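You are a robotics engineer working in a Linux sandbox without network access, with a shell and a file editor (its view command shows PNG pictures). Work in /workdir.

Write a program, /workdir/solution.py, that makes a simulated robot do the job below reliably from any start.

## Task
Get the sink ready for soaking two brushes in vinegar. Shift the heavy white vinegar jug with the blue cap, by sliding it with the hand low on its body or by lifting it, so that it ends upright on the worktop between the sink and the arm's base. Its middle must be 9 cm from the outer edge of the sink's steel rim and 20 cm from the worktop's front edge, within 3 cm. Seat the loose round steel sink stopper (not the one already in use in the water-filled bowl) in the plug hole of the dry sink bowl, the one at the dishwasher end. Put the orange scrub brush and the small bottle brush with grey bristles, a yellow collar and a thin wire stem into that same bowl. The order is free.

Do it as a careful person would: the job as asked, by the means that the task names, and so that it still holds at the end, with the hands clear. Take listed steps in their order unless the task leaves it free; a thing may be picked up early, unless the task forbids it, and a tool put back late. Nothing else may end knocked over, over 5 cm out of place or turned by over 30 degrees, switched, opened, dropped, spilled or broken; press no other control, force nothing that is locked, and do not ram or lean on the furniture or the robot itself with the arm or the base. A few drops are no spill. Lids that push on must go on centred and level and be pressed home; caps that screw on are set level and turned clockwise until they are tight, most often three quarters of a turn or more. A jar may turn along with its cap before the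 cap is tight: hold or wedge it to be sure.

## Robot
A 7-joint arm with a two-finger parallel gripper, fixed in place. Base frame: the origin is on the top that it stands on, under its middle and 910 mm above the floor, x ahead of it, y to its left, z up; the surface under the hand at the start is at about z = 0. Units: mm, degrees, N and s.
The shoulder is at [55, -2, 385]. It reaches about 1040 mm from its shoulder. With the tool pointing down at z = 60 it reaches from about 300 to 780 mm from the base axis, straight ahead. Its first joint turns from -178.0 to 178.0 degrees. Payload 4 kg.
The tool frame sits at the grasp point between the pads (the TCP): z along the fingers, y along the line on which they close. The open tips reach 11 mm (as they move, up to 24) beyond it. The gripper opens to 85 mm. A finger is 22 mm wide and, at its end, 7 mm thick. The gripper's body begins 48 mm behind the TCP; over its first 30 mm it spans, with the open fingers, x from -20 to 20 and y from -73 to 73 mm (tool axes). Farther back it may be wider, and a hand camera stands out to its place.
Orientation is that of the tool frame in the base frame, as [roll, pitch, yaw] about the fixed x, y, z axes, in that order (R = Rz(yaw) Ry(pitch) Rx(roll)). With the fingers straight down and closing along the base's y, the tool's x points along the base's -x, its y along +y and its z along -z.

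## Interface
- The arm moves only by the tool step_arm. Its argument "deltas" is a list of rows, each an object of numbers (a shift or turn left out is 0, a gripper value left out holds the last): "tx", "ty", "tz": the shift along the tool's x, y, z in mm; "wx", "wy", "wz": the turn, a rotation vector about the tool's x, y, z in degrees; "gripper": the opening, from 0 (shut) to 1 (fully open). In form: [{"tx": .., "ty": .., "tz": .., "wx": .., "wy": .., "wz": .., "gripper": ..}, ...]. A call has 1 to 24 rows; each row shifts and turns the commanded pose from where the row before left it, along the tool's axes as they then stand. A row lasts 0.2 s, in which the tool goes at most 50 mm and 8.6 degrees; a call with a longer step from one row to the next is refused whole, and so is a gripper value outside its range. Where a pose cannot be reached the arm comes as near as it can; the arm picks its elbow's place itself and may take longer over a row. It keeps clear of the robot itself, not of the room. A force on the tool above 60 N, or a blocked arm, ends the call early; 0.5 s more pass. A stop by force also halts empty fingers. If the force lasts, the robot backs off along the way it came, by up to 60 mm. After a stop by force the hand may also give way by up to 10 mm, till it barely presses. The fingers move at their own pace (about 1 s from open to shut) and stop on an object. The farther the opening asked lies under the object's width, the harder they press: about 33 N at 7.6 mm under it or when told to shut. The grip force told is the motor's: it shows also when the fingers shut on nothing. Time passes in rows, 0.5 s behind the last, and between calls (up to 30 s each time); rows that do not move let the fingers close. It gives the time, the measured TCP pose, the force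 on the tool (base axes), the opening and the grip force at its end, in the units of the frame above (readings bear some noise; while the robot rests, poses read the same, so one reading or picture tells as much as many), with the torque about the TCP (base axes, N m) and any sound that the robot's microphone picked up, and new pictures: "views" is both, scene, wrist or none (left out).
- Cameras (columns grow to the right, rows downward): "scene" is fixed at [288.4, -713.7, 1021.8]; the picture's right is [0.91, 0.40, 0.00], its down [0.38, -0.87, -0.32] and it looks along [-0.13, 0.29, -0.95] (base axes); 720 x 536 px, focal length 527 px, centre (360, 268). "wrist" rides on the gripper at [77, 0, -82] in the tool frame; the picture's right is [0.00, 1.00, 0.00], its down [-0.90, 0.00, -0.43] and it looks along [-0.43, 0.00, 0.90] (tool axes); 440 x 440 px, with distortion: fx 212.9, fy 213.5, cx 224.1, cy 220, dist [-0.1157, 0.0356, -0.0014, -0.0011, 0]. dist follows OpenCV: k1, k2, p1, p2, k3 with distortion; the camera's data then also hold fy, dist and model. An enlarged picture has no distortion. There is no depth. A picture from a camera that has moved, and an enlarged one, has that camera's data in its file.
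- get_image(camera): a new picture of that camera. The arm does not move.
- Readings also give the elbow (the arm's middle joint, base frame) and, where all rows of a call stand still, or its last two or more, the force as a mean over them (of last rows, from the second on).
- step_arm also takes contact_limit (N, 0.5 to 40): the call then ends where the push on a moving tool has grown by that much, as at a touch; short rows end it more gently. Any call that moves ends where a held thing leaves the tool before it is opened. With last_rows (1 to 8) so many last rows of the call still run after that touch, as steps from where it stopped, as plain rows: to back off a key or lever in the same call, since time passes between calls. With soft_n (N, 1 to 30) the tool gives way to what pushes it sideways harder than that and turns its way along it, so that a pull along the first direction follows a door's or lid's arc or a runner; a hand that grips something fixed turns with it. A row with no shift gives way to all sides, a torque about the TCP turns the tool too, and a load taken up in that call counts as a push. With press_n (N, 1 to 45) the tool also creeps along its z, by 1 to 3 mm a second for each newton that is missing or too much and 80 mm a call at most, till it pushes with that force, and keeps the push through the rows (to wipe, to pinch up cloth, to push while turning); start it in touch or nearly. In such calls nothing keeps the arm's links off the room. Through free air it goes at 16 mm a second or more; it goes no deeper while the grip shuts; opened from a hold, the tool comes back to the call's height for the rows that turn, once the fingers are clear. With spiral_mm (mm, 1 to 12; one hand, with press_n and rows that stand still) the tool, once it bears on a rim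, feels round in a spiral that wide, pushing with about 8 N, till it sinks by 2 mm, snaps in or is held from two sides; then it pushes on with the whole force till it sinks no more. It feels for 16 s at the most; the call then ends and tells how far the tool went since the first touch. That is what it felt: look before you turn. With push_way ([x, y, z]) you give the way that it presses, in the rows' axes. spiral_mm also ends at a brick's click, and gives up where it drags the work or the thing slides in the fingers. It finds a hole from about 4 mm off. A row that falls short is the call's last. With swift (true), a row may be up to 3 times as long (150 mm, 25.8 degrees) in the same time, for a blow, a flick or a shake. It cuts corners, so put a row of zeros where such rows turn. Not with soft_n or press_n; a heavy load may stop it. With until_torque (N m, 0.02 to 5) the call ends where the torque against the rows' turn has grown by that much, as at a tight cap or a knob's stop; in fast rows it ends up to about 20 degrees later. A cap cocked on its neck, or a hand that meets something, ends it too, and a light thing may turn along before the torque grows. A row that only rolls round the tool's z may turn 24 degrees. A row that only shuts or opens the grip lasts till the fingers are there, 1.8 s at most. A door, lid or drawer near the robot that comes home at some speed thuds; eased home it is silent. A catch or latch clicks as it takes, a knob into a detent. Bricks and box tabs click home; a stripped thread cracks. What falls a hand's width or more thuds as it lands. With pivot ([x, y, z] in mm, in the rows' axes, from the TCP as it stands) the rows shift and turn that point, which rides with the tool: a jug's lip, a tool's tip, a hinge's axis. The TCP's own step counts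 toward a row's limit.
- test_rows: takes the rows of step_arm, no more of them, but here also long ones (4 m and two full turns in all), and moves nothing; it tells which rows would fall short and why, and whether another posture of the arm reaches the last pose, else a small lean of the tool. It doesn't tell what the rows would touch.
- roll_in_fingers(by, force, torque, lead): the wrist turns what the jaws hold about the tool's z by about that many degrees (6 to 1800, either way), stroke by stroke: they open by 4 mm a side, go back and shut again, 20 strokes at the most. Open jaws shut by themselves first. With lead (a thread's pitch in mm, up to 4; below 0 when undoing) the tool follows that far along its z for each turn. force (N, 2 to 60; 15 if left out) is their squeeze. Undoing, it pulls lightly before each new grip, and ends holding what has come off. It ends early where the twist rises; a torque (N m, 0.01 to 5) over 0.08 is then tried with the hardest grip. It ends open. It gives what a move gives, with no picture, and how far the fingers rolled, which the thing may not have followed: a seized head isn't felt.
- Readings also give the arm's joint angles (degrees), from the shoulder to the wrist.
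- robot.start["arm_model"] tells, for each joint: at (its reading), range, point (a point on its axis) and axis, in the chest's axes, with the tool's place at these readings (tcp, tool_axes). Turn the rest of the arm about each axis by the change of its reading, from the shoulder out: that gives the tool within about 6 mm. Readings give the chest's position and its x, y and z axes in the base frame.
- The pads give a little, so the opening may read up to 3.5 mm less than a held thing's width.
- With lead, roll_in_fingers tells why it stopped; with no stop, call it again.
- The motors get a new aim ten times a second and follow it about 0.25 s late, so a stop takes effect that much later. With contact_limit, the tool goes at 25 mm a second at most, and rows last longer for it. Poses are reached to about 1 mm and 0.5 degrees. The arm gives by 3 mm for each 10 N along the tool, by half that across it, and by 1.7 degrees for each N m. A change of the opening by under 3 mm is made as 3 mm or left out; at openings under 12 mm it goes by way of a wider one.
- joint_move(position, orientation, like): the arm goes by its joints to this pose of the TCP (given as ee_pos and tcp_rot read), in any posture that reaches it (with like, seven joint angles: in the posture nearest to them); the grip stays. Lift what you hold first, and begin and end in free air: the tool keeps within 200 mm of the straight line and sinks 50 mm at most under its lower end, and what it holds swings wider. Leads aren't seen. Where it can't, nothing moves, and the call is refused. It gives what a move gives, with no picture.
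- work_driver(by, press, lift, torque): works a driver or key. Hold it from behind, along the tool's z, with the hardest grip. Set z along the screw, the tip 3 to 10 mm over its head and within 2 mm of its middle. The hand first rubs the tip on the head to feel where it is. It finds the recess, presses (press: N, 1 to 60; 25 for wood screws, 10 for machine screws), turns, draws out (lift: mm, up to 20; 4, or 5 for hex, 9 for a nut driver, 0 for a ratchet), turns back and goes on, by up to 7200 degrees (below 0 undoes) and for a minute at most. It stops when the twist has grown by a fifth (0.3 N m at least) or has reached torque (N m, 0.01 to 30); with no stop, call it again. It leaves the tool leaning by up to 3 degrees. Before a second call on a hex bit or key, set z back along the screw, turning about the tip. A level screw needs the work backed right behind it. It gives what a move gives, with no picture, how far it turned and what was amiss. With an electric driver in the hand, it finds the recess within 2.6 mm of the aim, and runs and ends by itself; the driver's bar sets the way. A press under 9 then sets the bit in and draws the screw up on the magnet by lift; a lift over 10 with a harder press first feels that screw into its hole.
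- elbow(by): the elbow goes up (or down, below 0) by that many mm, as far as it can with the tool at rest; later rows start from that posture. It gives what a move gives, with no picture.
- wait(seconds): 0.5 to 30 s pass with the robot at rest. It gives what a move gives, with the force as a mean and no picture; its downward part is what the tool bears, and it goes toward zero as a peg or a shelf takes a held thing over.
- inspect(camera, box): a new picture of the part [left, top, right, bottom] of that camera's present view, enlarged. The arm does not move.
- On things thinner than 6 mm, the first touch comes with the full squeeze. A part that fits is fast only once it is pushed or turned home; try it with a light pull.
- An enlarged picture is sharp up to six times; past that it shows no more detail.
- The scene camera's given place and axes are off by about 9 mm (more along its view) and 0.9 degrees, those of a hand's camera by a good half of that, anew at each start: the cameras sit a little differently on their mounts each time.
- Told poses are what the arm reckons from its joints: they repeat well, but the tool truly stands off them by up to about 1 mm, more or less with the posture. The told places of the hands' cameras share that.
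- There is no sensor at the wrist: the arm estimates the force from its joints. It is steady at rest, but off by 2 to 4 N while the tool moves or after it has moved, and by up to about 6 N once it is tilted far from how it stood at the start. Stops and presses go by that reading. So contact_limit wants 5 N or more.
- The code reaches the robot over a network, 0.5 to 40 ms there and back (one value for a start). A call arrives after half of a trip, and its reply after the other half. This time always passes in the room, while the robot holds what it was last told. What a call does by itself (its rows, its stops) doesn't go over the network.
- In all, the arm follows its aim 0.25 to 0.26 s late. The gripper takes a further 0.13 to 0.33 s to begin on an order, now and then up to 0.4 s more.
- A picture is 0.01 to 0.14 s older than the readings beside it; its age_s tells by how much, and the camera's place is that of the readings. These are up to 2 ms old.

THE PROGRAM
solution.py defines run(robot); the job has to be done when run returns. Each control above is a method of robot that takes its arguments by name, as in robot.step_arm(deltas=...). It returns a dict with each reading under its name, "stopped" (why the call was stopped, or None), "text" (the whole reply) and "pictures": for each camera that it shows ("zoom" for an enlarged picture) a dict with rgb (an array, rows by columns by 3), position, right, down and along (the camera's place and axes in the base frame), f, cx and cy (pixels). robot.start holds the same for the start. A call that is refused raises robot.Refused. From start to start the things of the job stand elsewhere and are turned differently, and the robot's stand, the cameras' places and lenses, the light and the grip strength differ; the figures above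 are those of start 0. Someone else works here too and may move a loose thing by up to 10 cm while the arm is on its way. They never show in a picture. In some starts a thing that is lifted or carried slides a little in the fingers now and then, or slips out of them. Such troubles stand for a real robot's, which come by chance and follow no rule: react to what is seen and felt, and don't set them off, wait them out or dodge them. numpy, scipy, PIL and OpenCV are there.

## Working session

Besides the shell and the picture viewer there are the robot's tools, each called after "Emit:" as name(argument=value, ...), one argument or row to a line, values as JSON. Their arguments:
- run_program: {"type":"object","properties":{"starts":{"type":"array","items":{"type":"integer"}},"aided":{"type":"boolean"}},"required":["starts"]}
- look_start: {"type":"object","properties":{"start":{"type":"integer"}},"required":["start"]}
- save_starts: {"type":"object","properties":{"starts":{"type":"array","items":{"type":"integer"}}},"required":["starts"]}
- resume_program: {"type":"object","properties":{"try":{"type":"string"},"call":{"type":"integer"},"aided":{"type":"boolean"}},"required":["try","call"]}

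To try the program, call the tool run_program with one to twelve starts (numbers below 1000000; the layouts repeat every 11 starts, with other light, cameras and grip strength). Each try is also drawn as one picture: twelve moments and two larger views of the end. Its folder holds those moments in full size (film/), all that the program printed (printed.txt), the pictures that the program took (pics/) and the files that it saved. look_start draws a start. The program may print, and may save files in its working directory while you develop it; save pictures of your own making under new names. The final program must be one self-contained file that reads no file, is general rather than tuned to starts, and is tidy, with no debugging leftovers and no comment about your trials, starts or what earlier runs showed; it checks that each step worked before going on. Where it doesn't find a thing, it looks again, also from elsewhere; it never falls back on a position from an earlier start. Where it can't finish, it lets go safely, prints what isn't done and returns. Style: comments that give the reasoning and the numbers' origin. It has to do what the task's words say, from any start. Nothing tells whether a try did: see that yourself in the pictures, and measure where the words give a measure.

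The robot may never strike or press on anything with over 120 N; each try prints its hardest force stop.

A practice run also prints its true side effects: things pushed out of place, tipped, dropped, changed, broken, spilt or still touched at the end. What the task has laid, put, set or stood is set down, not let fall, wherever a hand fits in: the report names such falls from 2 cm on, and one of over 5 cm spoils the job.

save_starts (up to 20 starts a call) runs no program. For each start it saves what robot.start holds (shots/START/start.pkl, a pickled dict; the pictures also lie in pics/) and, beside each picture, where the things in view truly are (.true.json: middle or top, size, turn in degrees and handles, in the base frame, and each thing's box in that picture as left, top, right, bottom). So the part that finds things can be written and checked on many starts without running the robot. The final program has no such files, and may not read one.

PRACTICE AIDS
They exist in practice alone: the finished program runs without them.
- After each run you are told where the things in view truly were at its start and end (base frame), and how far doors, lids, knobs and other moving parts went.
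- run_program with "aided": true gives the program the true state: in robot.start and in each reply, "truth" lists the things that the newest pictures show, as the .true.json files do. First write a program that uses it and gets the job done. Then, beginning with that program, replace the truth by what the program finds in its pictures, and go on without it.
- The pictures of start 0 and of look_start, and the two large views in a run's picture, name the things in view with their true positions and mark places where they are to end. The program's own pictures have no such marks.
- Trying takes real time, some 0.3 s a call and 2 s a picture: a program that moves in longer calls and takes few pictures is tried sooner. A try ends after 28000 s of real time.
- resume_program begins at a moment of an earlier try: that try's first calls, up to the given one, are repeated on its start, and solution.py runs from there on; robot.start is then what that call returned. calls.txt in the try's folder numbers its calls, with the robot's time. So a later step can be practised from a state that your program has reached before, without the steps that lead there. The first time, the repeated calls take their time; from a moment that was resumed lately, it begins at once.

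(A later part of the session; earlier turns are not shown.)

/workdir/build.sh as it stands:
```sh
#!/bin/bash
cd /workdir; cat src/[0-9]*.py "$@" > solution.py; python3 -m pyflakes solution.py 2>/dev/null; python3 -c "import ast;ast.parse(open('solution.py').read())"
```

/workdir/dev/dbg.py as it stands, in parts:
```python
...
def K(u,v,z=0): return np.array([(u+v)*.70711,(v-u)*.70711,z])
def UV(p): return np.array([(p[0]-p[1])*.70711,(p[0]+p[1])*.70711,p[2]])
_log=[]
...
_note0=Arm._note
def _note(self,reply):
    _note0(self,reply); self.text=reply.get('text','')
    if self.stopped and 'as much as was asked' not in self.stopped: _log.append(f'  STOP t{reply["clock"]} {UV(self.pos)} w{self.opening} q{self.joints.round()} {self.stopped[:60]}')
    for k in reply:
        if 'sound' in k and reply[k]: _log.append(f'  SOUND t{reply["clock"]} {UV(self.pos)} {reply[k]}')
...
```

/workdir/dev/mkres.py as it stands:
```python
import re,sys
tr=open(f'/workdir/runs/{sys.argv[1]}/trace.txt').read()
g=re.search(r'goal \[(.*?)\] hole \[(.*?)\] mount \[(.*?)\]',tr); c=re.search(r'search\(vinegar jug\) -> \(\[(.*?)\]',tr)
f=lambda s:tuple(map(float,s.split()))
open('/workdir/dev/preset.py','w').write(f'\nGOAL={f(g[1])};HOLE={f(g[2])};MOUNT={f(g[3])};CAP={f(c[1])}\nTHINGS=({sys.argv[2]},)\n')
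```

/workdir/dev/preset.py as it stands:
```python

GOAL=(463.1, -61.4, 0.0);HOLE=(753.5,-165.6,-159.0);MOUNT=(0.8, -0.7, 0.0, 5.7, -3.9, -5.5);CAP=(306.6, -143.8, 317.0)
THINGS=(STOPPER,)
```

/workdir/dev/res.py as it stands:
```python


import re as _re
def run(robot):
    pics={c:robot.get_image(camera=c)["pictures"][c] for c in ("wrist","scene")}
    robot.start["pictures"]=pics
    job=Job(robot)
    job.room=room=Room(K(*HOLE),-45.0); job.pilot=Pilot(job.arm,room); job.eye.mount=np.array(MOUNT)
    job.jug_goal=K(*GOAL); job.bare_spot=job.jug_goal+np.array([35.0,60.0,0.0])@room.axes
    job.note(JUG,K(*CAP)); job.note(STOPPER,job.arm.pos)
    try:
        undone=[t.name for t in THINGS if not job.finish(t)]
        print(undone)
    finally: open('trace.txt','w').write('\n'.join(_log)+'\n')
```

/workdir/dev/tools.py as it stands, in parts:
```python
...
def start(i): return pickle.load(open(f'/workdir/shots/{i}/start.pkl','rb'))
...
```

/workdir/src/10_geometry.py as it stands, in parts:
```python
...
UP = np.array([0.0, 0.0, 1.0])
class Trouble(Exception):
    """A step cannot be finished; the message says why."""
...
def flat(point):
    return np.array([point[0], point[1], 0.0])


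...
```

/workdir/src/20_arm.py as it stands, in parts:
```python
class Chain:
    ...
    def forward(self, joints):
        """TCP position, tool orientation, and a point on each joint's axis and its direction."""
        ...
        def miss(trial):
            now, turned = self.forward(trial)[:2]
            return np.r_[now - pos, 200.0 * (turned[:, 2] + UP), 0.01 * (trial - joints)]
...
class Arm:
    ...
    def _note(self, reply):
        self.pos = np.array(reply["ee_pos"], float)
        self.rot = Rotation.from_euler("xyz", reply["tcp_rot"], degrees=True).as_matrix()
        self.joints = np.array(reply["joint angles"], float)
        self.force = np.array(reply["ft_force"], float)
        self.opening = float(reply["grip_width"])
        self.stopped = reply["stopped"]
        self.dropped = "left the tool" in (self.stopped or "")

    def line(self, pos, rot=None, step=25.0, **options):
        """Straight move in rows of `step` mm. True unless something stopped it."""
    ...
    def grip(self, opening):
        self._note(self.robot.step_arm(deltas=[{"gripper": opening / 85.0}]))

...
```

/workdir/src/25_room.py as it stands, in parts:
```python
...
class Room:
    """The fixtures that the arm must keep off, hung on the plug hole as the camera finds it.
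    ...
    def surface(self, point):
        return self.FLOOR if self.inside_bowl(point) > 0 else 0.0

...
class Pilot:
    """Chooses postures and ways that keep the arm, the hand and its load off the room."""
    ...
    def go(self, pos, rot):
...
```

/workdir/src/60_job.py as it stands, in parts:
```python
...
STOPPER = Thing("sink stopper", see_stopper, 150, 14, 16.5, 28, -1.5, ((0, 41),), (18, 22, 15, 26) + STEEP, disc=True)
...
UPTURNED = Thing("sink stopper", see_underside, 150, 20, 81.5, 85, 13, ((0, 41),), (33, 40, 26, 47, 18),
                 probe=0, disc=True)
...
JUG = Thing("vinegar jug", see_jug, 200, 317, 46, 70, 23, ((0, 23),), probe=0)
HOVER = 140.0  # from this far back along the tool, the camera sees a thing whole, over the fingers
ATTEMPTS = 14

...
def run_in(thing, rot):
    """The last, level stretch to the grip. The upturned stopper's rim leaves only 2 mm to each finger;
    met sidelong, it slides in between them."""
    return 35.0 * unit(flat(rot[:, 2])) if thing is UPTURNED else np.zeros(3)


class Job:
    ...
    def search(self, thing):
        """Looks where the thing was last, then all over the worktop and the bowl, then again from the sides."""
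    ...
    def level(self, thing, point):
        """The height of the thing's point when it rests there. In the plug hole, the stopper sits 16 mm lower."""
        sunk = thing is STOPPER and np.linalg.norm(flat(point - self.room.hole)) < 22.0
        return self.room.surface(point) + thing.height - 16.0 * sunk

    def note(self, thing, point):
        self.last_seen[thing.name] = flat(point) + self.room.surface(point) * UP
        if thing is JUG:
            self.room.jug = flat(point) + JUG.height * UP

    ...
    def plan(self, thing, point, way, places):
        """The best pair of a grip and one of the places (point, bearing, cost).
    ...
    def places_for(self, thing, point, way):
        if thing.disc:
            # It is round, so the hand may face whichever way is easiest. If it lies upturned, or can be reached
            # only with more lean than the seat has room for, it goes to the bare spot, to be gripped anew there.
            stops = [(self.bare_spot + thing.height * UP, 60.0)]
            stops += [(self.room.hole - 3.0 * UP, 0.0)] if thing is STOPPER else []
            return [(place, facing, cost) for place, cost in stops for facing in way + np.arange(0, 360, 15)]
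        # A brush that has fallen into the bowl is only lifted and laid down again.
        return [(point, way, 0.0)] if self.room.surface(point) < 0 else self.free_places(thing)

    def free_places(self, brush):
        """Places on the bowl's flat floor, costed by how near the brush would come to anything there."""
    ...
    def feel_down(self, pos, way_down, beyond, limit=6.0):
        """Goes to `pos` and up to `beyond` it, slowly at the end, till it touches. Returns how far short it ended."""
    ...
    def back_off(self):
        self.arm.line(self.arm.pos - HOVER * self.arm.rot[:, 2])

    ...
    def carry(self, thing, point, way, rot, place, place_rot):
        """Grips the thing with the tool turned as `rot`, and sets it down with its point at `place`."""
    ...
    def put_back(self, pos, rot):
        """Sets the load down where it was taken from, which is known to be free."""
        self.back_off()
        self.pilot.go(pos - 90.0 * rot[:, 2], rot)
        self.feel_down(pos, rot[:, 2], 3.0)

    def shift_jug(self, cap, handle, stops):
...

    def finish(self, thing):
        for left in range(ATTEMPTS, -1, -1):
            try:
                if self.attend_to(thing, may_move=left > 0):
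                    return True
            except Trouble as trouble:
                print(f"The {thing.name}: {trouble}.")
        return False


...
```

```bash
cd /workdir; for f in $(grep -l "STOP.*held thing left" runs/0[2-4]*/trace.txt); do echo "== $f"; grep -A1 "STOP.*held thing left" $f | grep -v "^--" | cut -c1-75; done 2>/dev/null | grep -v "^  STOP" | head -90; for r in 038_start32 039_start20 040_start37; do echo $r; grep -E "^search|turn_over" runs/$r/trace.txt | cut -c1-80; head -c 0 runs/$r/calls.txt; grep -n get_image runs/$r/calls.txt | head -1; done
```

```text
== runs/021_start12/trace.txt
search(bottle brush) -> ([ 481.2 -352.6   12. ], -47.7)  cpu0
== runs/021_start20/trace.txt
search(sink stopper) -> ([ 428.8 -167.8   14. ], 0.0)  cpu0
== runs/024_start29/trace.txt
search(scrub brush) -> ([ 486.  -395.4   10. ], 134.7)  cpu0
== runs/024_start31/trace.txt
search(scrub brush) -> ([ 491.2 -387.4   10. ], 136.4)  cpu0
== runs/024_start32/trace.txt
search(sink stopper) -> ([ 815.  -248.8 -145. ], 0.0)  cpu1
== runs/028_start20/trace.txt
turn_over([ 432.7 -167.    14. ]) !! stopped in row 5: the held thing left 
turn_over([430.   51.3  14. ]) !! the held thing left the tool; the command
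== runs/033_start32/trace.txt
turn_over([491.8  -6.3  14. ]) !! stopped in row 2: the held thing left the
turn_over([492.8  -6.7  14. ]) !! stopped in row 6: the held thing left the
turn_over([485.  -13.9  14. ]) !! the held thing left the tool; the command
== runs/045_start124/trace.txt
search(scrub brush) -> ([ 478.6 -400.    10. ], 128.1)  cpu1
search(bottle brush) -> ([ 470.6 -363.6   12. ], -53.5)  cpu0
search(vinegar jug) -> ([ 346.5 -115.5  317. ], 32.0)  cpu0
== runs/045_start126/trace.txt
search(sink stopper) -> ([ 701.1 -210.3 -145. ], -61.9)  cpu1
038_start32
search(sink stopper) -> ([ 814.9 -249.  -145. ], -62.5)  cpu2
search(vinegar jug) -> ([334.  -97.1 317. ], -144.0)  cpu0
search(sink stopper) -> ([ 815.3 -250.3 -145. ], -62.5)  cpu0
search(sink stopper) -> ([495.1  -2.8  14. ], -45.3)  cpu0
turn_over([495.1  -2.8  20. ]) -> None  cpu1
search(sink stopper) -> ([493.5  28.9  14. ], -41.6)  cpu1
51:51 95.3 s get_image
039_start20
search(sink stopper) -> ([ 431.8 -166.1   14. ], -66.4)  cpu1
search(vinegar jug) -> ([ 335.2 -100.5  317. ], -128.0)  cpu0
search(sink stopper) -> ([ 433.  -167.2   14. ], -66.6)  cpu1
search(sink stopper) -> ([491.1   5.4  14. ], -44.6)  cpu1
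turn_over([491.1   5.4  20. ]) !! the fingers did not get round it 
search(sink stopper) -> ([463.4  81.6  14. ], -35.6)  cpu1
search(sink stopper) -> ([495.  -3.  14.], -45.4)  cpu0
turn_over([495.  -3.  20.]) -> None  cpu1
search(sink stopper) -> ([496.   35.6  14. ], -40.9)  cpu1
49:49 92.1 s get_image
040_start37
search(sink stopper) -> ([507.3  23.6  14. ], -42.5)  cpu0
turn_over([507.3  23.6  20. ]) -> None  cpu1
search(sink stopper) -> ([499.8  34.3  14. ], -40.7)  cpu1
search(sink stopper) -> ([418.6  73.5  14. ], -35.1)  cpu1
search(sink stopper) -> ([500.3  -0.1  14. ], -44.9)  cpu1
31:31 58.5 s get_image
```

```bash
cd /workdir; grep -l "left the tool\|slipped" runs/*/printed.txt | tr '\n' ' '; cat > dev/exp2.py <<'E'

def run(robot):
    pics={c:robot.get_image(camera=c)["pictures"][c] for c in ("wrist","scene")}
    robot.start["pictures"]=pics
    job=Job(robot); arm=job.arm
    job.room=room=Room(K(*HOLE),-45.0); job.pilot=Pilot(job.arm,room); job.eye.mount=np.array(MOUNT)
    job.note(JUG,K(*CAP)); job.note(STOPPER,job.arm.pos)
    try:
        point,way=job.search(STOPPER); point=flat(point)+job.level(UPTURNED,point)*UP
        places=[(K(*TO,-139),f,0.0) for f in way+np.arange(0,360,15)]
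        job.carry(UPTURNED,point,way,*job.plan(UPTURNED,point,way,places))
    finally: open('trace.txt','w').write('\n'.join(_log)+'\n')
E
echo "TO=(745,-250)" >> dev/preset.py; ./build.sh dev/dbg.py dev/preset.py dev/exp2.py
```

```text
runs/013_start3/printed.txt runs/021_start12/printed.txt runs/021_start20/printed.txt runs/024_start29/printed.txt runs/024_start31/printed.txt runs/024_start32/printed.txt runs/028_start20/printed.txt runs/033_start32/printed.txt runs/045_start124/printed.txt runs/045_start126/printed.txt 
```

Emit:
resume_program(
  try="045_start126",
  call=54,
)

```text
start 126: the program ran to its end; ended at 160 s after 26 calls; force stops 0; side effects: stopper right tipped; picture: runs/056_start126/film.png
truly, at the start (base frame, mm): cleaning vinegar jug middle [146.0, -312.0, 157.0], turned 24.0 degrees; sink-side worktop top [293.0, -364.0, 0.0], turned 135.0 degrees; sink stopper middle [174.0, -543.0, 14.0], turned -38.0 degrees; right plug hole top [416.0, -650.0, -176.0], turned 135.0 degrees; bottle brush middle [45.0, -542.0, 15.0], turned 126.0 degrees; right sink bowl top [411.0, -672.0, -159.0], turned 135.0 degrees; scrub brush middle [25.0, -584.0, 27.0], turned 135.0 degrees; big plastic cup middle [280.0, -175.0, 142.0], turned 180.0 degrees; big plastic cup middle [280.0, -175.0, 122.0], turned 112.0 degrees; big plastic cup middle [280.0, -175.0, 103.0], turned 135.0 degrees; vinegar jug cap middle [125.0, -317.0, 309.0], turned 24.0 degrees
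truly, at the end (base frame, mm): cleaning vinegar jug middle [146.0, -312.0, 157.0], turned 24.0 degrees; sink stopper middle [347.0, -708.0, -147.0], turned -134.0 degrees; right plug hole top [416.0, -650.0, -176.0], turned 135.0 degrees; bottle brush middle [45.0, -542.0, 15.0], turned 126.0 degrees; right sink bowl top [411.0, -672.0, -159.0], turned 135.0 degrees; scrub brush middle [25.0, -584.0, 27.0], turned 135.0 degrees; pot brush middle [349.0, -627.0, -141.0], turned -158.0 degrees; pull-down spray head middle [401.0, -726.0, 198.0], slid to -0.0 (shut 0.0, open 60.0); soap dispenser pump middle [134.0, -738.0, 62.0], slid to -0.0 (shut 0.0, open 14.0); foam sponge middle [114.0, -787.0, 26.0]; crumpled plastic wrap middle [101.0, -476.0, 19.0]; dish soap bottle middle [223.0, -890.0, 78.0], turned 141.0 degrees; plastic cleaning pick middle [43.0, -664.0, 20.0], turned 127.0 degrees; spout brush middle [69.0, -731.0, 106.0], turned -47.0 degrees; tap heat collar middle [343.0, -946.0, 80.0], turned to 0.0 degrees (shut 0.0, open 60.0); dish soap cap middle [223.0, -890.0, 156.0], turned 141.0 degrees
truly, parts that move: pull-down spray head slides from 0 (shut) to 60 (open) mm: -0 at the start, -0 to -0 on the way, -0 at the end; soap dispenser pump slides from 0 (shut) to 14 (open) mm: -0 at the start, -0 to -0 on the way, -0 at the end; tap heat collar turns from 0 (shut) to 60 (open) degrees: 0 at the start, 0 to 0 on the way, 0 at the end
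```

```bash
cd /workdir; sed -n 48,52p runs/038_start32/calls.txt; python3 dev/mkres.py 024_start32 STOPPER; cat dev/preset.py;  ./build.sh dev/dbg.py dev/preset.py dev/res.py; cat runs/013_start3/printed.txt
```

```text
48 92.0 s joint_move
49 93.4 s step_arm
50 95.3 s step_arm
51 95.3 s get_image
52 95.4 s get_image

GOAL=(459.7, -63.5, 0.0);HOLE=(751.3, -165.9, -159.0);MOUNT=(0.2, -0.3, -0.6, -0.2, 4.1, -3.1);CAP=(336.4, -99.5, 317.0)
THINGS=(STOPPER,)
10 0 36 z [-17.4   0.3 -98.5] tips [ 478.3 -396.2   25.5] F [-0.1 -0.5  0.4] None stopped in row 14: the force on the tool changed by as much as was asked; the commanded pose now lies on the row's line, as far along as the tool got
10 8 36 z [-17.6 -13.4 -97.5] tips [ 478.4 -396.9   26.5] F [-0.2 -0.1  0.7] None stopped in row 15: the force on the tool changed by as much as was asked; the commanded pose now lies on the row's line, as far along as the tool got
15 12 36 z [-26.2 -19.6 -94.5] tips [ 477.5 -396.4   28.6] F [-0.5 -0.5  0.8] None stopped in row 13: the force on the tool changed by as much as was asked; the commanded pose now lies on the row's line, as far along as the tool got
10 6 32 z [-17.5 -10.  -97.9] tips [ 479.8 -394.9   37.5] F [0.6 0.4 1.5] None stopped in row 8: the force on the tool changed by as much as was asked; the commanded pose now lies on the row's line, as far along as the tool got
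12 10 34 z [-21.1 -16.6 -96.3] tips [ 477.5 -396.4   27.3] F [ 1.7 -0.1  0.5] None stopped in row 14: the force on the tool changed by as much as was asked; the commanded pose now lies on the row's line, as far along as the tool got
open 22.0 [ 478.  -396.3   27.8] [ 2.1 -0.3 -0.8]
lift 22.0 None [ 0.8 -1.8 -1.6]
22.0 None
lay [ 714.9  -55.  -148.8] [-0.1 -1.8  2.1] stopped in row 13: the force on the tool changed by as much as was asked; the commanded pose now lies on the row's line, as far along as the tool got [-54.3  84.5   0.3  58.1  -5.6  25.4  13.9]
bottle [ 407.7 -348.1   28.1] [0.5 1.1 1.5] None stopped in row 5: the force on the tool changed by as much as was asked; the commanded pose now lies on the row's line, as far along as the tool got
open 0.0 [ 408.  -347.8   30.3] [1.8 0.1 2.6]
lift 0.0 stopped in row 1: the held thing left the tool; the commanded pose is now the measured one [-0.5  0.4 -0.1]
lay [ 747.8 -100.3 -158.8] [1.5 1.2 1.2] None [-58.1  88.8   0.2  48.5  -8.1  28.1  19.7]
```

Emit:
resume_program(
  try="024_start32",
  call=50,
)

```text
start 32: the program ran to its end; ended at 377 s after 126 calls; force stops 0; side effects: none; picture: runs/057_start32/film.png
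truly, at the start (base frame, mm): cleaning vinegar jug middle [151.0, -314.0, 157.0], turned -146.0 degrees; sink-side worktop top [293.0, -364.0, 0.0], turned 135.0 degrees; sink stopper middle [139.0, -603.0, 14.0], turned 135.0 degrees; right plug hole top [416.0, -650.0, -176.0], turned 135.0 degrees; bottle brush middle [45.0, -542.0, 15.0], turned 126.0 degrees; right sink bowl top [411.0, -672.0, -159.0], turned 135.0 degrees; scrub brush middle [25.0, -584.0, 27.0], turned 135.0 degrees; vinegar jug cap middle [171.0, -305.0, 309.0], turned -146.0 degrees; big plastic cup middle [280.0, -175.0, 142.0], turned 180.0 degrees; big plastic cup middle [280.0, -175.0, 122.0], turned 112.0 degrees; big plastic cup middle [280.0, -175.0, 103.0], turned 135.0 degrees; pull-down spray head middle [401.0, -726.0, 198.0], slid to -0.0 (shut 0.0, open 60.0)
truly, at the end (base frame, mm): cleaning vinegar jug middle [-27.0, -354.0, 157.0], turned -146.0 degrees; sink-side worktop top [293.0, -364.0, 0.0], turned 135.0 degrees; sink stopper middle [416.0, -652.0, -162.0], turned -101.0 degrees; right plug hole top [416.0, -650.0, -176.0], turned 135.0 degrees; bottle brush middle [45.0, -542.0, 15.0], turned 126.0 degrees; right sink bowl top [411.0, -672.0, -159.0], turned 135.0 degrees; scrub brush middle [25.0, -584.0, 27.0], turned 135.0 degrees; pull-down spray head middle [401.0, -726.0, 198.0], slid to -0.0 (shut 0.0, open 60.0); pot brush middle [346.0, -613.0, -140.0], turned -123.0 degrees; crumpled plastic wrap middle [101.0, -476.0, 19.0]; soap dispenser pump middle [134.0, -738.0, 62.0], slid to -0.0 (shut 0.0, open 14.0); foam sponge middle [114.0, -787.0, 26.0]; plastic cleaning pick middle [43.0, -664.0, 20.0], turned 127.0 degrees; spout brush middle [69.0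, -731.0, 106.0], turned -47.0 degrees; dish soap bottle middle [223.0, -890.0, 78.0], turned 141.0 degrees; dish soap cap middle [223.0, -890.0, 156.0], turned 141.0 degrees
truly, parts that move: pull-down spray head slides from 0 (shut) to 60 (open) mm: -0 at the start, -0 to -0 on the way, -0 at the end; soap dispenser pump slides from 0 (shut) to 14 (open) mm: -0 at the start, -0 to -0 on the way, -0 at the end; spray bottle trigger turns from 0 (shut) to 20 (open) degrees: -0 at the start, -0 to -0 on the way, -0 at the end; tap heat collar turns from 0 (shut) to 60 (open) degrees: 0 at the start, 0 to 0 on the way, 0 at the end; tap lever turns from 0 (shut) to 40 (open) degrees: 0 at the start, 0 to 0 on the way, 0 at the end
[]
```

```bash
cd /workdir; grep -H "STOP.*held thing left" runs/0[2-4]*/trace.txt | cut -c1-110; cut -c1-120 runs/057_start32/trace.txt | grep -E "search|turn_over|feel"; sed -n 36,56p runs/024_start32/calls.txt | tr '\n' ';'
```

```text
runs/021_start12/trace.txt:  STOP t192.0 [ 391.5 -338.3  113.5] w0.0 q[-97.  44.  -2. 108. -16.  14.  58.] the
runs/021_start20/trace.txt:  STOP t88.8 [ 480.5 -243.9  124.3] w0.0 q[-88.  44.  -4. 105. -29.  21.  72.] stop
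runs/024_start29/trace.txt:  STOP t137.1 [ 494.6 -386.6  107.2] w0.0 q[ -82.   63.    3.   59.    9.   63. -14
runs/024_start31/trace.txt:  STOP t133.9 [ 497.9 -384.   129.7] w0.0 q[ -81.   61.    5.   58.    7.   65. -14
runs/024_start32/trace.txt:  STOP t92.0 [ 634.7 -164.3   51.4] w0.0 q[-66.  58.   0.  88. -12.  16.  20.] the 
runs/028_start20/trace.txt:  STOP t220.9 [508.   37.8  74.9] w23.2 q[ -16.   63.    8.   91.   42.   56. -148.
runs/028_start20/trace.txt:  STOP t283.6 [444.3  18.  136.6] w16.5 q[-59.  37.  -1. 118. -31.  26.  77.] the h
runs/033_start32/trace.txt:  STOP t284.7 [495.4  -0.3 141.3] w0.0 q[-49.  40.   2. 104.  -3.  36. -81.] stoppe
runs/033_start32/trace.txt:  STOP t523.4 [466.1 -21.7  99.1] w0.0 q[-75.  44. -16. 124. -50.   3.  98.] stoppe
runs/033_start32/trace.txt:  STOP t563.7 [495.   -0.9 182.8] w8.8 q[-49.  36.   3. 103.  -2.  42. -82.] the he
runs/045_start124/trace.txt:  STOP t176.2 [ 491.7 -390.5   94. ] w0.0 q[ -82.   65.    4.   57.    8.   63. -1
runs/045_start124/trace.txt:  STOP t295.2 [ 391.7 -337.2  114. ] w0.0 q[-97.  44.  -2. 109. -15.  14.  56.] st
runs/045_start124/trace.txt:  STOP t507.6 [ 370.4 -111.7  342.3] w2.5 q[-69.  11.   1. 106.   0.  62.   8.] st
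runs/045_start126/trace.txt:  STOP t103.8 [ 713.  -158.8  -11.1] w0.0 q[-62.  71.   0.  68.  -4.  23.   8.] st
search(sink stopper) -> ([ 814.7 -249.2 -145. ], -62.5)  cpu2
search(vinegar jug) -> ([334.6 -97.8 317. ], -144.0)  cpu0
feel_down([334.3 -96.8 314.2]) -> 0.5 F[-0.4 -1.5  1.4] w70.1 el[ 99.  11. 801.] cpu0
feel_down([ 236.  -250.1  315. ]) -> -0.3 F[0.1 0.3 2.7] w46.1 el[105. -25. 796.] cpu0
search(sink stopper) -> ([ 814.6 -250.2 -145. ], -62.3)  cpu1
feel_down([ 783.6 -230.5 -139.8]) -> -0.2 F[ 0.2 -0.6  1.4] w85.1 el[ 434. -108.  353.] cpu0
feel_down([495.   -3.1  19.6]) -> 1.6 F[-2.  -0.8  2.4] w81.3 el[ 339. -178.  587.] cpu0
search(sink stopper) -> ([494.9  -3.1  14. ], -45.3)  cpu0
feel_down([508.1  19.5  36.1]) -> 8.5 F[-0.7 -0.7  1.6] w0.0 el[ 350. -137.  610.] cpu0
feel_down([474.8 -41.   19.2]) -> 0.8 F[-1.3 -2.8  2. ] w84.8 el[ 325. -195.  587.] cpu0
feel_down([494.7  -4.3  41.4]) -> 6.9 F[0.7 1.  2.8] w80.8 el[393. 212. 544.] cpu0
turn_over([494.9  -3.1  20. ]) -> None  cpu1
search(sink stopper) -> ([492.2  40.6  14. ], -40.3)  cpu0
feel_down([490.1  38.2  39.2]) -> -0.1 F[-2.6 -0.9  2. ] w28.0 el[ 349. -117.  625.] cpu0
feel_down([ 748.1 -165.3 -136.5]) -> -0.5 F[-0.9 -0.2  2.1] w16.8 el[443. -87. 382.] cpu0
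36 70.4 s step_arm;37 73.0 s joint_move;38 73.1 s inspect;39 75.4 s joint_move;40 75.5 s inspect;41 78.9 s step_arm;42 81.8 s step_arm;43 84.7 s step_arm;44 86.1 s step_arm;45 88.2 s step_arm;46 89.9 s joint_move;47 91.4 s joint_move;48 92.0 s joint_move;49 93.4 s step_arm;50 95.3 s step_arm;51 96.6 s joint_move;52 96.7 s inspect;53 98.3 s joint_move;54 98.3 s inspect;55 100.1 s joint_move;56 100.2 s inspect;
```

```bash
cd /workdir; python3 - <<'E'
p='src/60_job.py'; s=open(p).read()
def rep(a,b):
    global s
    assert s.count(a)==1,(s.count(a),a); s=s.replace(a,b)
rep('''        # A brush that has fallen into the bowl is only lifted and laid down again.
        return [(point, way, 0.0)] if self.room.surface(point) < 0 else self.free_places(thing)
''','''        # A brush that has fallen into the bowl is laid anew; where it lies, if its grip suits no other place.
        return self.free_places(thing) + ([(point, way, 60.0)] if self.room.surface(point) < 0 else [])
''')
open(p,'w').write(s)
E
cat > dev/drop.py <<'E'

_go=Pilot.go; _dropped=set()
def _dgo(self,pos,rot):
    _go(self,pos,rot)
    n=len(self.load)
    if n>1 and n not in _dropped:
        _dropped.add(n); _log.append(f'  FORCED DROP at {UV(self.arm.pos)}')
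        self.arm.grip(50.0); self.arm.grip(0.0); raise Trouble('forced drop')
Pilot.go=_dgo
E
./build.sh dev/dbg.py dev/drop.py
```

```text
(no output)
```

Emit:
run_program(
  starts=[100,101,102,103],
  aided=true,
)

```text
start 100: the program ran to its end; ended at 489 s after 237 calls; force stops 0; side effects: bottle brush was dropped, not set down; bottle brush was let fall 6 cm into its place; picture: runs/058_start100/film.png
truly, at the start (base frame, mm): cleaning vinegar jug middle [168.0, -270.0, 157.0], turned 136.0 degrees; sink-side worktop top [293.0, -364.0, 0.0], turned 135.0 degrees; sink stopper middle [179.0, -548.0, 14.0], turned -39.0 degrees; right plug hole top [416.0, -650.0, -176.0], turned 135.0 degrees; bottle brush middle [45.0, -542.0, 15.0], turned 126.0 degrees; right sink bowl top [411.0, -672.0, -159.0], turned 135.0 degrees; scrub brush middle [25.0, -584.0, 27.0], turned 135.0 degrees; vinegar jug cap middle [180.0, -288.0, 309.0], turned 136.0 degrees; big plastic cup middle [280.0, -175.0, 142.0], turned 180.0 degrees; big plastic cup middle [280.0, -175.0, 122.0], turned 112.0 degrees; big plastic cup middle [280.0, -175.0, 103.0], turned 135.0 degrees
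truly, at the end (base frame, mm): cleaning vinegar jug middle [278.0, -362.0, 157.0], turned 141.0 degrees; sink stopper middle [417.0, -650.0, -162.0], turned -18.0 degrees; right plug hole top [416.0, -650.0, -176.0], turned 135.0 degrees; bottle brush middle [445.0, -679.0, -146.0], turned -57.0 degrees; right sink bowl top [411.0, -672.0, -159.0], turned 135.0 degrees; scrub brush middle [395.0, -561.0, -151.0], turned -122.0 degrees; vinegar jug cap middle [292.0, -378.0, 309.0], turned 141.0 degrees; big plastic cup middle [280.0, -175.0, 142.0], turned 180.0 degrees; big plastic cup middle [280.0, -175.0, 122.0], turned 112.0 degrees; big plastic cup middle [280.0, -175.0, 103.0], turned 135.0 degrees
truly, parts that move: pull-down spray head slides from 0 (shut) to 60 (open) mm: -0 at the start, -0 to -0 on the way, -0 at the end; soap dispenser pump slides from 0 (shut) to 14 (open) mm: -0 at the start, -0 to -0 on the way, -0 at the end; tap heat collar turns from 0 (shut) to 60 (open) degrees: 0 at the start, 0 to 0 on the way, 0 at the end; tap lever turns from 0 (shut) to 40 (open) degrees: 0 at the start, 0 to 0 on the way, 0 at the end; spray bottle trigger turns from 0 (shut) to 20 (open) degrees: -0 at the start, -0 to -0 on the way, -0 at the end; tap spout turns from 0 (shut) to -75 (open) degrees: 0 at the start, 0 to 0 on the way, 0 at the end
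The scrub brush: forced drop.
The scrub brush: the fingers did not get round it.
The bottle brush: forced drop.
The vinegar jug: it slipped out of the fingers.
All is in place.

start 101: the program ran to its end; ended at 746 s after 396 calls; force stops 0; side effects: orange brush was dropped, not set down; scrub brush was let fall 13 cm into its place; picture: runs/058_start101/film.png
truly, at the start (base frame, mm): cleaning vinegar jug middle [168.0, -270.0, 157.0], turned 136.0 degrees; sink-side worktop top [293.0, -364.0, 0.0], turned 135.0 degrees; sink stopper middle [201.0, -530.0, 14.0], turned -153.0 degrees; right plug hole top [416.0, -650.0, -176.0], turned 135.0 degrees; bottle brush middle [45.0, -542.0, 15.0], turned 126.0 degrees; right sink bowl top [411.0, -672.0, -159.0], turned 135.0 degrees; scrub brush middle [25.0, -584.0, 27.0], turned 135.0 degrees; vinegar jug cap middle [180.0, -288.0, 309.0], turned 136.0 degrees; big plastic cup middle [280.0, -175.0, 142.0], turned 180.0 degrees; big plastic cup middle [280.0, -175.0, 122.0], turned 112.0 degrees; big plastic cup middle [280.0, -175.0, 103.0], turned 135.0 degrees; pull-down spray head middle [401.0, -726.0, 198.0], slid to -0.0 (shut 0.0, open 60.0); crumpled plastic wrap middle [101.0, -476.0, 19.0]; rinse aid cap middle [-36.0, -573.0, 121.0], turned 135.0 degrees; dish brush middle [11.0, -680.0, 123.0], turned -45.0 degrees; soap dispenser pump middle [134.0, -738.0, 62.0], slid to -0.0 (shut 0.0, open 14.0)
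truly, at the end (base frame, mm): cleaning vinegar jug middle [276.0, -358.0, 157.0], turned 136.0 degrees; sink stopper middle [414.0, -649.0, -162.0], turned -135.0 degrees; right plug hole top [416.0, -650.0, -176.0], turned 135.0 degrees; bottle brush middle [430.0, -641.0, -149.0], turned 132.0 degrees; right sink bowl top [411.0, -672.0, -159.0], turned 135.0 degrees; scrub brush middle [339.0, -664.0, -144.0], turned -13.0 degrees; vinegar jug cap middle [289.0, -376.0, 309.0], turned 136.0 degrees; big plastic cup middle [280.0, -175.0, 142.0], turned 180.0 degrees; big plastic cup middle [280.0, -175.0, 122.0], turned 112.0 degrees; big plastic cup middle [280.0, -175.0, 103.0], turned 135.0 degrees
truly, parts that move: pull-down spray head slides from 0 (shut) to 60 (open) mm: -0 at the start, -0 to -0 on the way, -0 at the end; soap dispenser pump slides from 0 (shut) to 14 (open) mm: -0 at the start, -0 to -0 on the way, -0 at the end; tap spout turns from 0 (shut) to -75 (open) degrees: 0 at the start, 0 to 0 on the way, 0 at the end; spray bottle trigger turns from 0 (shut) to 20 (open) degrees: -0 at the start, -0 to -0 on the way, -0 at the end
The scrub brush: forced drop.
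The scrub brush: it lies out of the hand's reach.
The scrub brush: it lies out of the hand's reach.
The scrub brush: it lies out of the hand's reach.
The scrub brush: it lies out of the hand's reach.
The scrub brush: it lies out of the hand's reach.
The scrub brush: it lies out of the hand's reach.
The scrub brush: it lies out of the hand's reach.
The scrub brush: it lies out of the hand's reach.
The scrub brush: it lies out of the hand's reach.
The scrub brush: it lies out of the hand's reach.
The scrub brush: it lies out of the hand's reach.
The scrub brush: it lies out of the hand's reach.
The scrub brush: it lies out of the hand's reach.
The bottle brush: forced drop.
The bottle brush: the fingers did not get round it.
The bottle brush: the fingers did not get round it.
The bottle brush: the fingers did not get round it.
The bottle brush: the fingers did not get round it.
The bottle brush: the fingers did not get round it.
The bottle brush: the fingers did not get round it.
The bottle brush: the fingers did not get round it.
The bottle brush: the fingers did not get round it.
All is in place.

start 102: the program ran to its end; ended at 409 s after 198 calls; force stops 0; side effects: bottle brush was dropped, not set down; bottle brush was let fall 13 cm into its place; picture: runs/058_start102/film.png
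truly, at the start (base frame, mm): cleaning vinegar jug middle [169.0, -321.0, 157.0], turned 31.0 degrees; sink-side worktop top [293.0, -364.0, 0.0], turned 135.0 degrees; sink stopper middle [139.0, -603.0, 14.0], turned 135.0 degrees; right plug hole top [416.0, -650.0, -176.0], turned 135.0 degrees; bottle brush middle [45.0, -542.0, 15.0], turned 126.0 degrees; right sink bowl top [411.0, -672.0, -159.0], turned 135.0 degrees; scrub brush middle [25.0, -584.0, 27.0], turned 135.0 degrees; vinegar jug cap middle [149.0, -328.0, 309.0], turned 31.0 degrees; rinse aid cap middle [-36.0, -573.0, 121.0], turned 135.0 degrees; crumpled plastic wrap middle [101.0, -476.0, 19.0]; dish brush middle [11.0, -680.0, 123.0], turned -45.0 degrees; rinse aid bottle middle [-36.0, -573.0, 72.0], turned 135.0 degrees; big plastic cup middle [280.0, -175.0, 142.0], turned 180.0 degrees; golf ball middle [8.0, -617.0, 39.0], turned 135.0 degrees; spout brush middle [69.0, -731.0, 106.0], turned -47.0 degrees; big plastic cup middle [280.0, -175.0, 122.0], turned 112.0 degrees
truly, at the end (base frame, mm): cleaning vinegar jug middle [293.0, -364.0, 157.0], turned 31.0 degrees; sink stopper middle [418.0, -651.0, -162.0], turned 150.0 degrees; right plug hole top [416.0, -650.0, -176.0], turned 135.0 degrees; bottle brush middle [441.0, -570.0, -145.0], turned 106.0 degrees; right sink bowl top [411.0, -672.0, -159.0], turned 135.0 degrees; scrub brush middle [520.0, -612.0, -150.0], turned 121.0 degrees; vinegar jug cap middle [272.0, -372.0, 309.0], turned 31.0 degrees; big plastic cup middle [280.0, -175.0, 142.0], turned 180.0 degrees; big plastic cup middle [280.0, -175.0, 122.0], turned 112.0 degrees; big plastic cup middle [280.0, -175.0, 103.0], turned 135.0 degrees
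truly, parts that move: pull-down spray head slides from 0 (shut) to 60 (open) mm: -0 at the start, -0 to -0 on the way, -0 at the end; soap dispenser pump slides from 0 (shut) to 14 (open) mm: -0 at the start, -0 to -0 on the way, -0 at the end; tap heat collar turns from 0 (shut) to 60 (open) degrees: 0 at the start, 0 to 0 on the way, 0 at the end; tap spout turns from 0 (shut) to -75 (open) degrees: 0 at the start, 0 to 0 on the way, 0 at the end
The scrub brush: forced drop.
The bottle brush: forced drop.
All is in place.

start 103: the program ran to its end; ended at 404 s after 199 calls; force stops 0; side effects: orange brush was dropped, not set down; scrub brush was let fall 9 cm into its place; picture: runs/058_start103/film.png
truly, at the start (base frame, mm): cleaning vinegar jug middle [135.0, -292.0, 157.0], turned 130.0 degrees; sink-side worktop top [293.0, -364.0, 0.0], turned 135.0 degrees; sink stopper middle [194.0, -522.0, 14.0], turned 37.0 degrees; right plug hole top [416.0, -650.0, -176.0], turned 135.0 degrees; bottle brush middle [45.0, -542.0, 15.0], turned 126.0 degrees; right sink bowl top [411.0, -672.0, -159.0], turned 135.0 degrees; scrub brush middle [25.0, -584.0, 27.0], turned 135.0 degrees; vinegar jug cap middle [145.0, -311.0, 309.0], turned 130.0 degrees; pull-down spray head middle [401.0, -726.0, 198.0], slid to -0.0 (shut 0.0, open 60.0); crumpled plastic wrap middle [101.0, -476.0, 19.0]; big plastic cup middle [280.0, -175.0, 142.0], turned 180.0 degrees; big plastic cup middle [280.0, -175.0, 122.0], turned 112.0 degrees; dish brush middle [11.0, -680.0, 123.0], turned -45.0 degrees; rinse aid cap middle [-36.0, -573.0, 121.0], turned 135.0 degrees; big plastic cup middle [280.0, -175.0, 103.0], turned 135.0 degrees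; spout brush middle [69.0, -731.0, 106.0], turned -47.0 degrees
truly, at the end (base frame, mm): cleaning vinegar jug middle [280.0, -361.0, 157.0], turned 130.0 degrees; sink stopper middle [416.0, -652.0, -162.0], turned 7.0 degrees; right plug hole top [416.0, -650.0, -176.0], turned 135.0 degrees; bottle brush middle [417.0, -564.0, -145.0], turned 46.0 degrees; right sink bowl top [411.0, -672.0, -159.0], turned 135.0 degrees; scrub brush middle [535.0, -603.0, -149.0], turned -47.0 degrees; vinegar jug cap middle [291.0, -380.0, 309.0], turned 130.0 degrees; big plastic cup middle [280.0, -175.0, 142.0], turned 180.0 degrees; big plastic cup middle [280.0, -175.0, 122.0], turned 112.0 degrees; big plastic cup middle [280.0, -175.0, 103.0], turned 135.0 degrees
truly, parts that move: pull-down spray head slides from 0 (shut) to 60 (open) mm: -0 at the start, -0 to -0 on the way, -0 at the end; soap dispenser pump slides from 0 (shut) to 14 (open) mm: -0 at the start, -0 to -0 on the way, -0 at the end; tap heat collar turns from 0 (shut) to 60 (open) degrees: 0 at the start, 0 to 0 on the way, 0 at the end; tap lever turns from 0 (shut) to 40 (open) degrees: 0 at the start, 0 to 0 on the way, 0 at the end; spray bottle trigger turns from 0 (shut) to 20 (open) degrees: -0 at the start, -0 to -0 on the way, -0 at the end; tap spout turns from 0 (shut) to -75 (open) degrees: 0 at the start, 0 to 0 on the way, 0 at the end
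The scrub brush: forced drop.
The bottle brush: forced drop.
All is in place.
```

```bash
cd /workdir; cat > src/00_head.py <<'E'
"""Gets the sink ready for soaking: stopper seated, two brushes in that bowl, vinegar jug beside it.

The hand camera finds the open plug hole, is calibrated on the worktop's speckle, and measures the
sink's rim and the worktop's front edge. Each thing is then looked for, gripped, set down by feel
and looked at again, until a picture shows it in place.

Lengths are in mm, angles in degrees and forces in N; points are in the base frame. A bearing is a
level direction, counted from the base's x toward its y. The sizes of things and fixtures were
measured from pictures redrawn to scale; where they are is found anew in each run.
"""

E
python3 - <<'E'
def edit(p,pairs):
    s=open(p).read()
    for a,b in pairs:
        assert s.count(a)==1,(p,s.count(a),a); s=s.replace(a,b)
    open(p,'w').write(s)
edit('src/20_arm.py',[('''        self.force = np.array(reply["ft_force"], float)\n''','')])
edit('dev/dbg.py',[("_note0(self,reply); ","_note0(self,reply); self.force=np.array(reply['ft_force'],float); ")])
edit('src/60_job.py',[
('''            except Trouble as trouble:
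                print(f"The {thing.name}''','''            except (Trouble, self.arm.robot.Refused) as trouble:
                print(f"The {thing.name}'''),
('''    except Trouble as trouble:
        print(f"Nothing is done''','''    except (Trouble, robot.Refused) as trouble:
        print(f"Nothing is done'''),
('''ATTEMPTS = 14''','''ATTEMPTS = 14  # for each thing; a stopper that has fallen on its back alone can take half of them'''),
('''    """The last, level stretch to the grip. The upturned stopper's rim leaves only 2 mm to each finger;
    met sidelong, it slides in between them."""''','''    """The last, level stretch to the grip.

    The upturned stopper's rim leaves only 2 mm to each finger; met sidelong, it slides in between them.
    """'''),
('''    def finish(self, thing):
''','''    def finish(self, thing):
        """Has goes at the thing till it is seen in place. Each go ends with the fingers open and empty."""
'''),
])
E
./build.sh; awk 'length>120{print FILENAME": "FNR": "length}' solution.py; wc -l solution.py; grep -n -i "start\b\|trial\|earlier\|debug" solution.py
```

```text
1271 solution.py
72:    def __init__(self, start):
73:        model, chest = start["arm_model"], np.array(start["chest position"])
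119:        def miss(trial):
120:            now, turned = self.forward(trial)[:2]
121:            return np.r_[now - pos, 200.0 * (turned[:, 2] + UP), 0.01 * (trial - joints)]
132:        self.chain = Chain(robot.start)
133:        self._note(robot.start)
160:        start = self.joints
161:        count = int(np.max(np.abs(goal - start) / [30, 30, 40, 30, 60, 40, 100])) + 1
163:            joints = start + (goal - start) * hop / count
180:        # Far from the hub the hand may start at a wall cabinet's edge, near it beside the jug. So it
195:        """From any start, brings the hand to `hub` in the plain elbow-up posture."""
198:            raise Trouble("the arm cannot leave its start")
203:            # needs room, so the arm first turns farther from what cramped it at the start.
418:        lens = arm.robot.start["pictures"]["wrist"]
734:def worktop_end(views, start, way):
735:    """The point where the bare worktop ends, going from `start` on that bearing, or None.
739:    grid = level_grid(start, 260.0, 1.0, way)[200:321, 220:]
755:def has_room_for_jug(views, start, end):
756:    """Whether two views show only speckle within 100 mm of the way, as far as the jug at `start` lets it be seen."""
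760:    apart = np.linalg.norm(grid[..., None, :] - np.linspace(start, end, 6), axis=-1)
835:        scene = View(self.arm.robot.start["pictures"]["scene"])
```

```bash
cd /workdir; python3 - <<'E'
def edit(p,pairs):
    s=open(p).read()
    for a,b in pairs:
        assert s.count(a)==1,(p,s.count(a),a); s=s.replace(a,b)
    open(p,'w').write(s)
edit('src/60_job.py',[
('''        """Sets the load down where it was taken from, which is known to be free."""
        self.back_off()
        self.pilot.go(pos - 90.0 * rot[:, 2], rot)
        self.feel_down(pos, rot[:, 2], 3.0)
''','''        """Sets the load down where it was taken from, which is known to be free; or else on what is beneath it."""
        self.back_off()
        try:
            self.pilot.go(pos - 90.0 * rot[:, 2], rot)
            self.feel_down(pos, rot[:, 2], 3.0)
        except Trouble:
            if not self.arm.dropped:
                self.arm.line(flat(self.arm.pos) + self.room.surface(self.arm.pos) * UP, contact_limit=8.0)
''')])
edit('src/20_arm.py',[('''def miss(trial):
            now, turned = self.forward(trial)[:2]
            return np.r_[now - pos, 200.0 * (turned[:, 2] + UP), 0.01 * (trial - joints)]''','''def miss(guess):
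            now, turned = self.forward(guess)[:2]
            return np.r_[now - pos, 200.0 * (turned[:, 2] + UP), 0.01 * (guess - joints)]''')])
E
cp -r src src_bak4; ./build.sh dev/dbg.py
```

```text
(no output)
```

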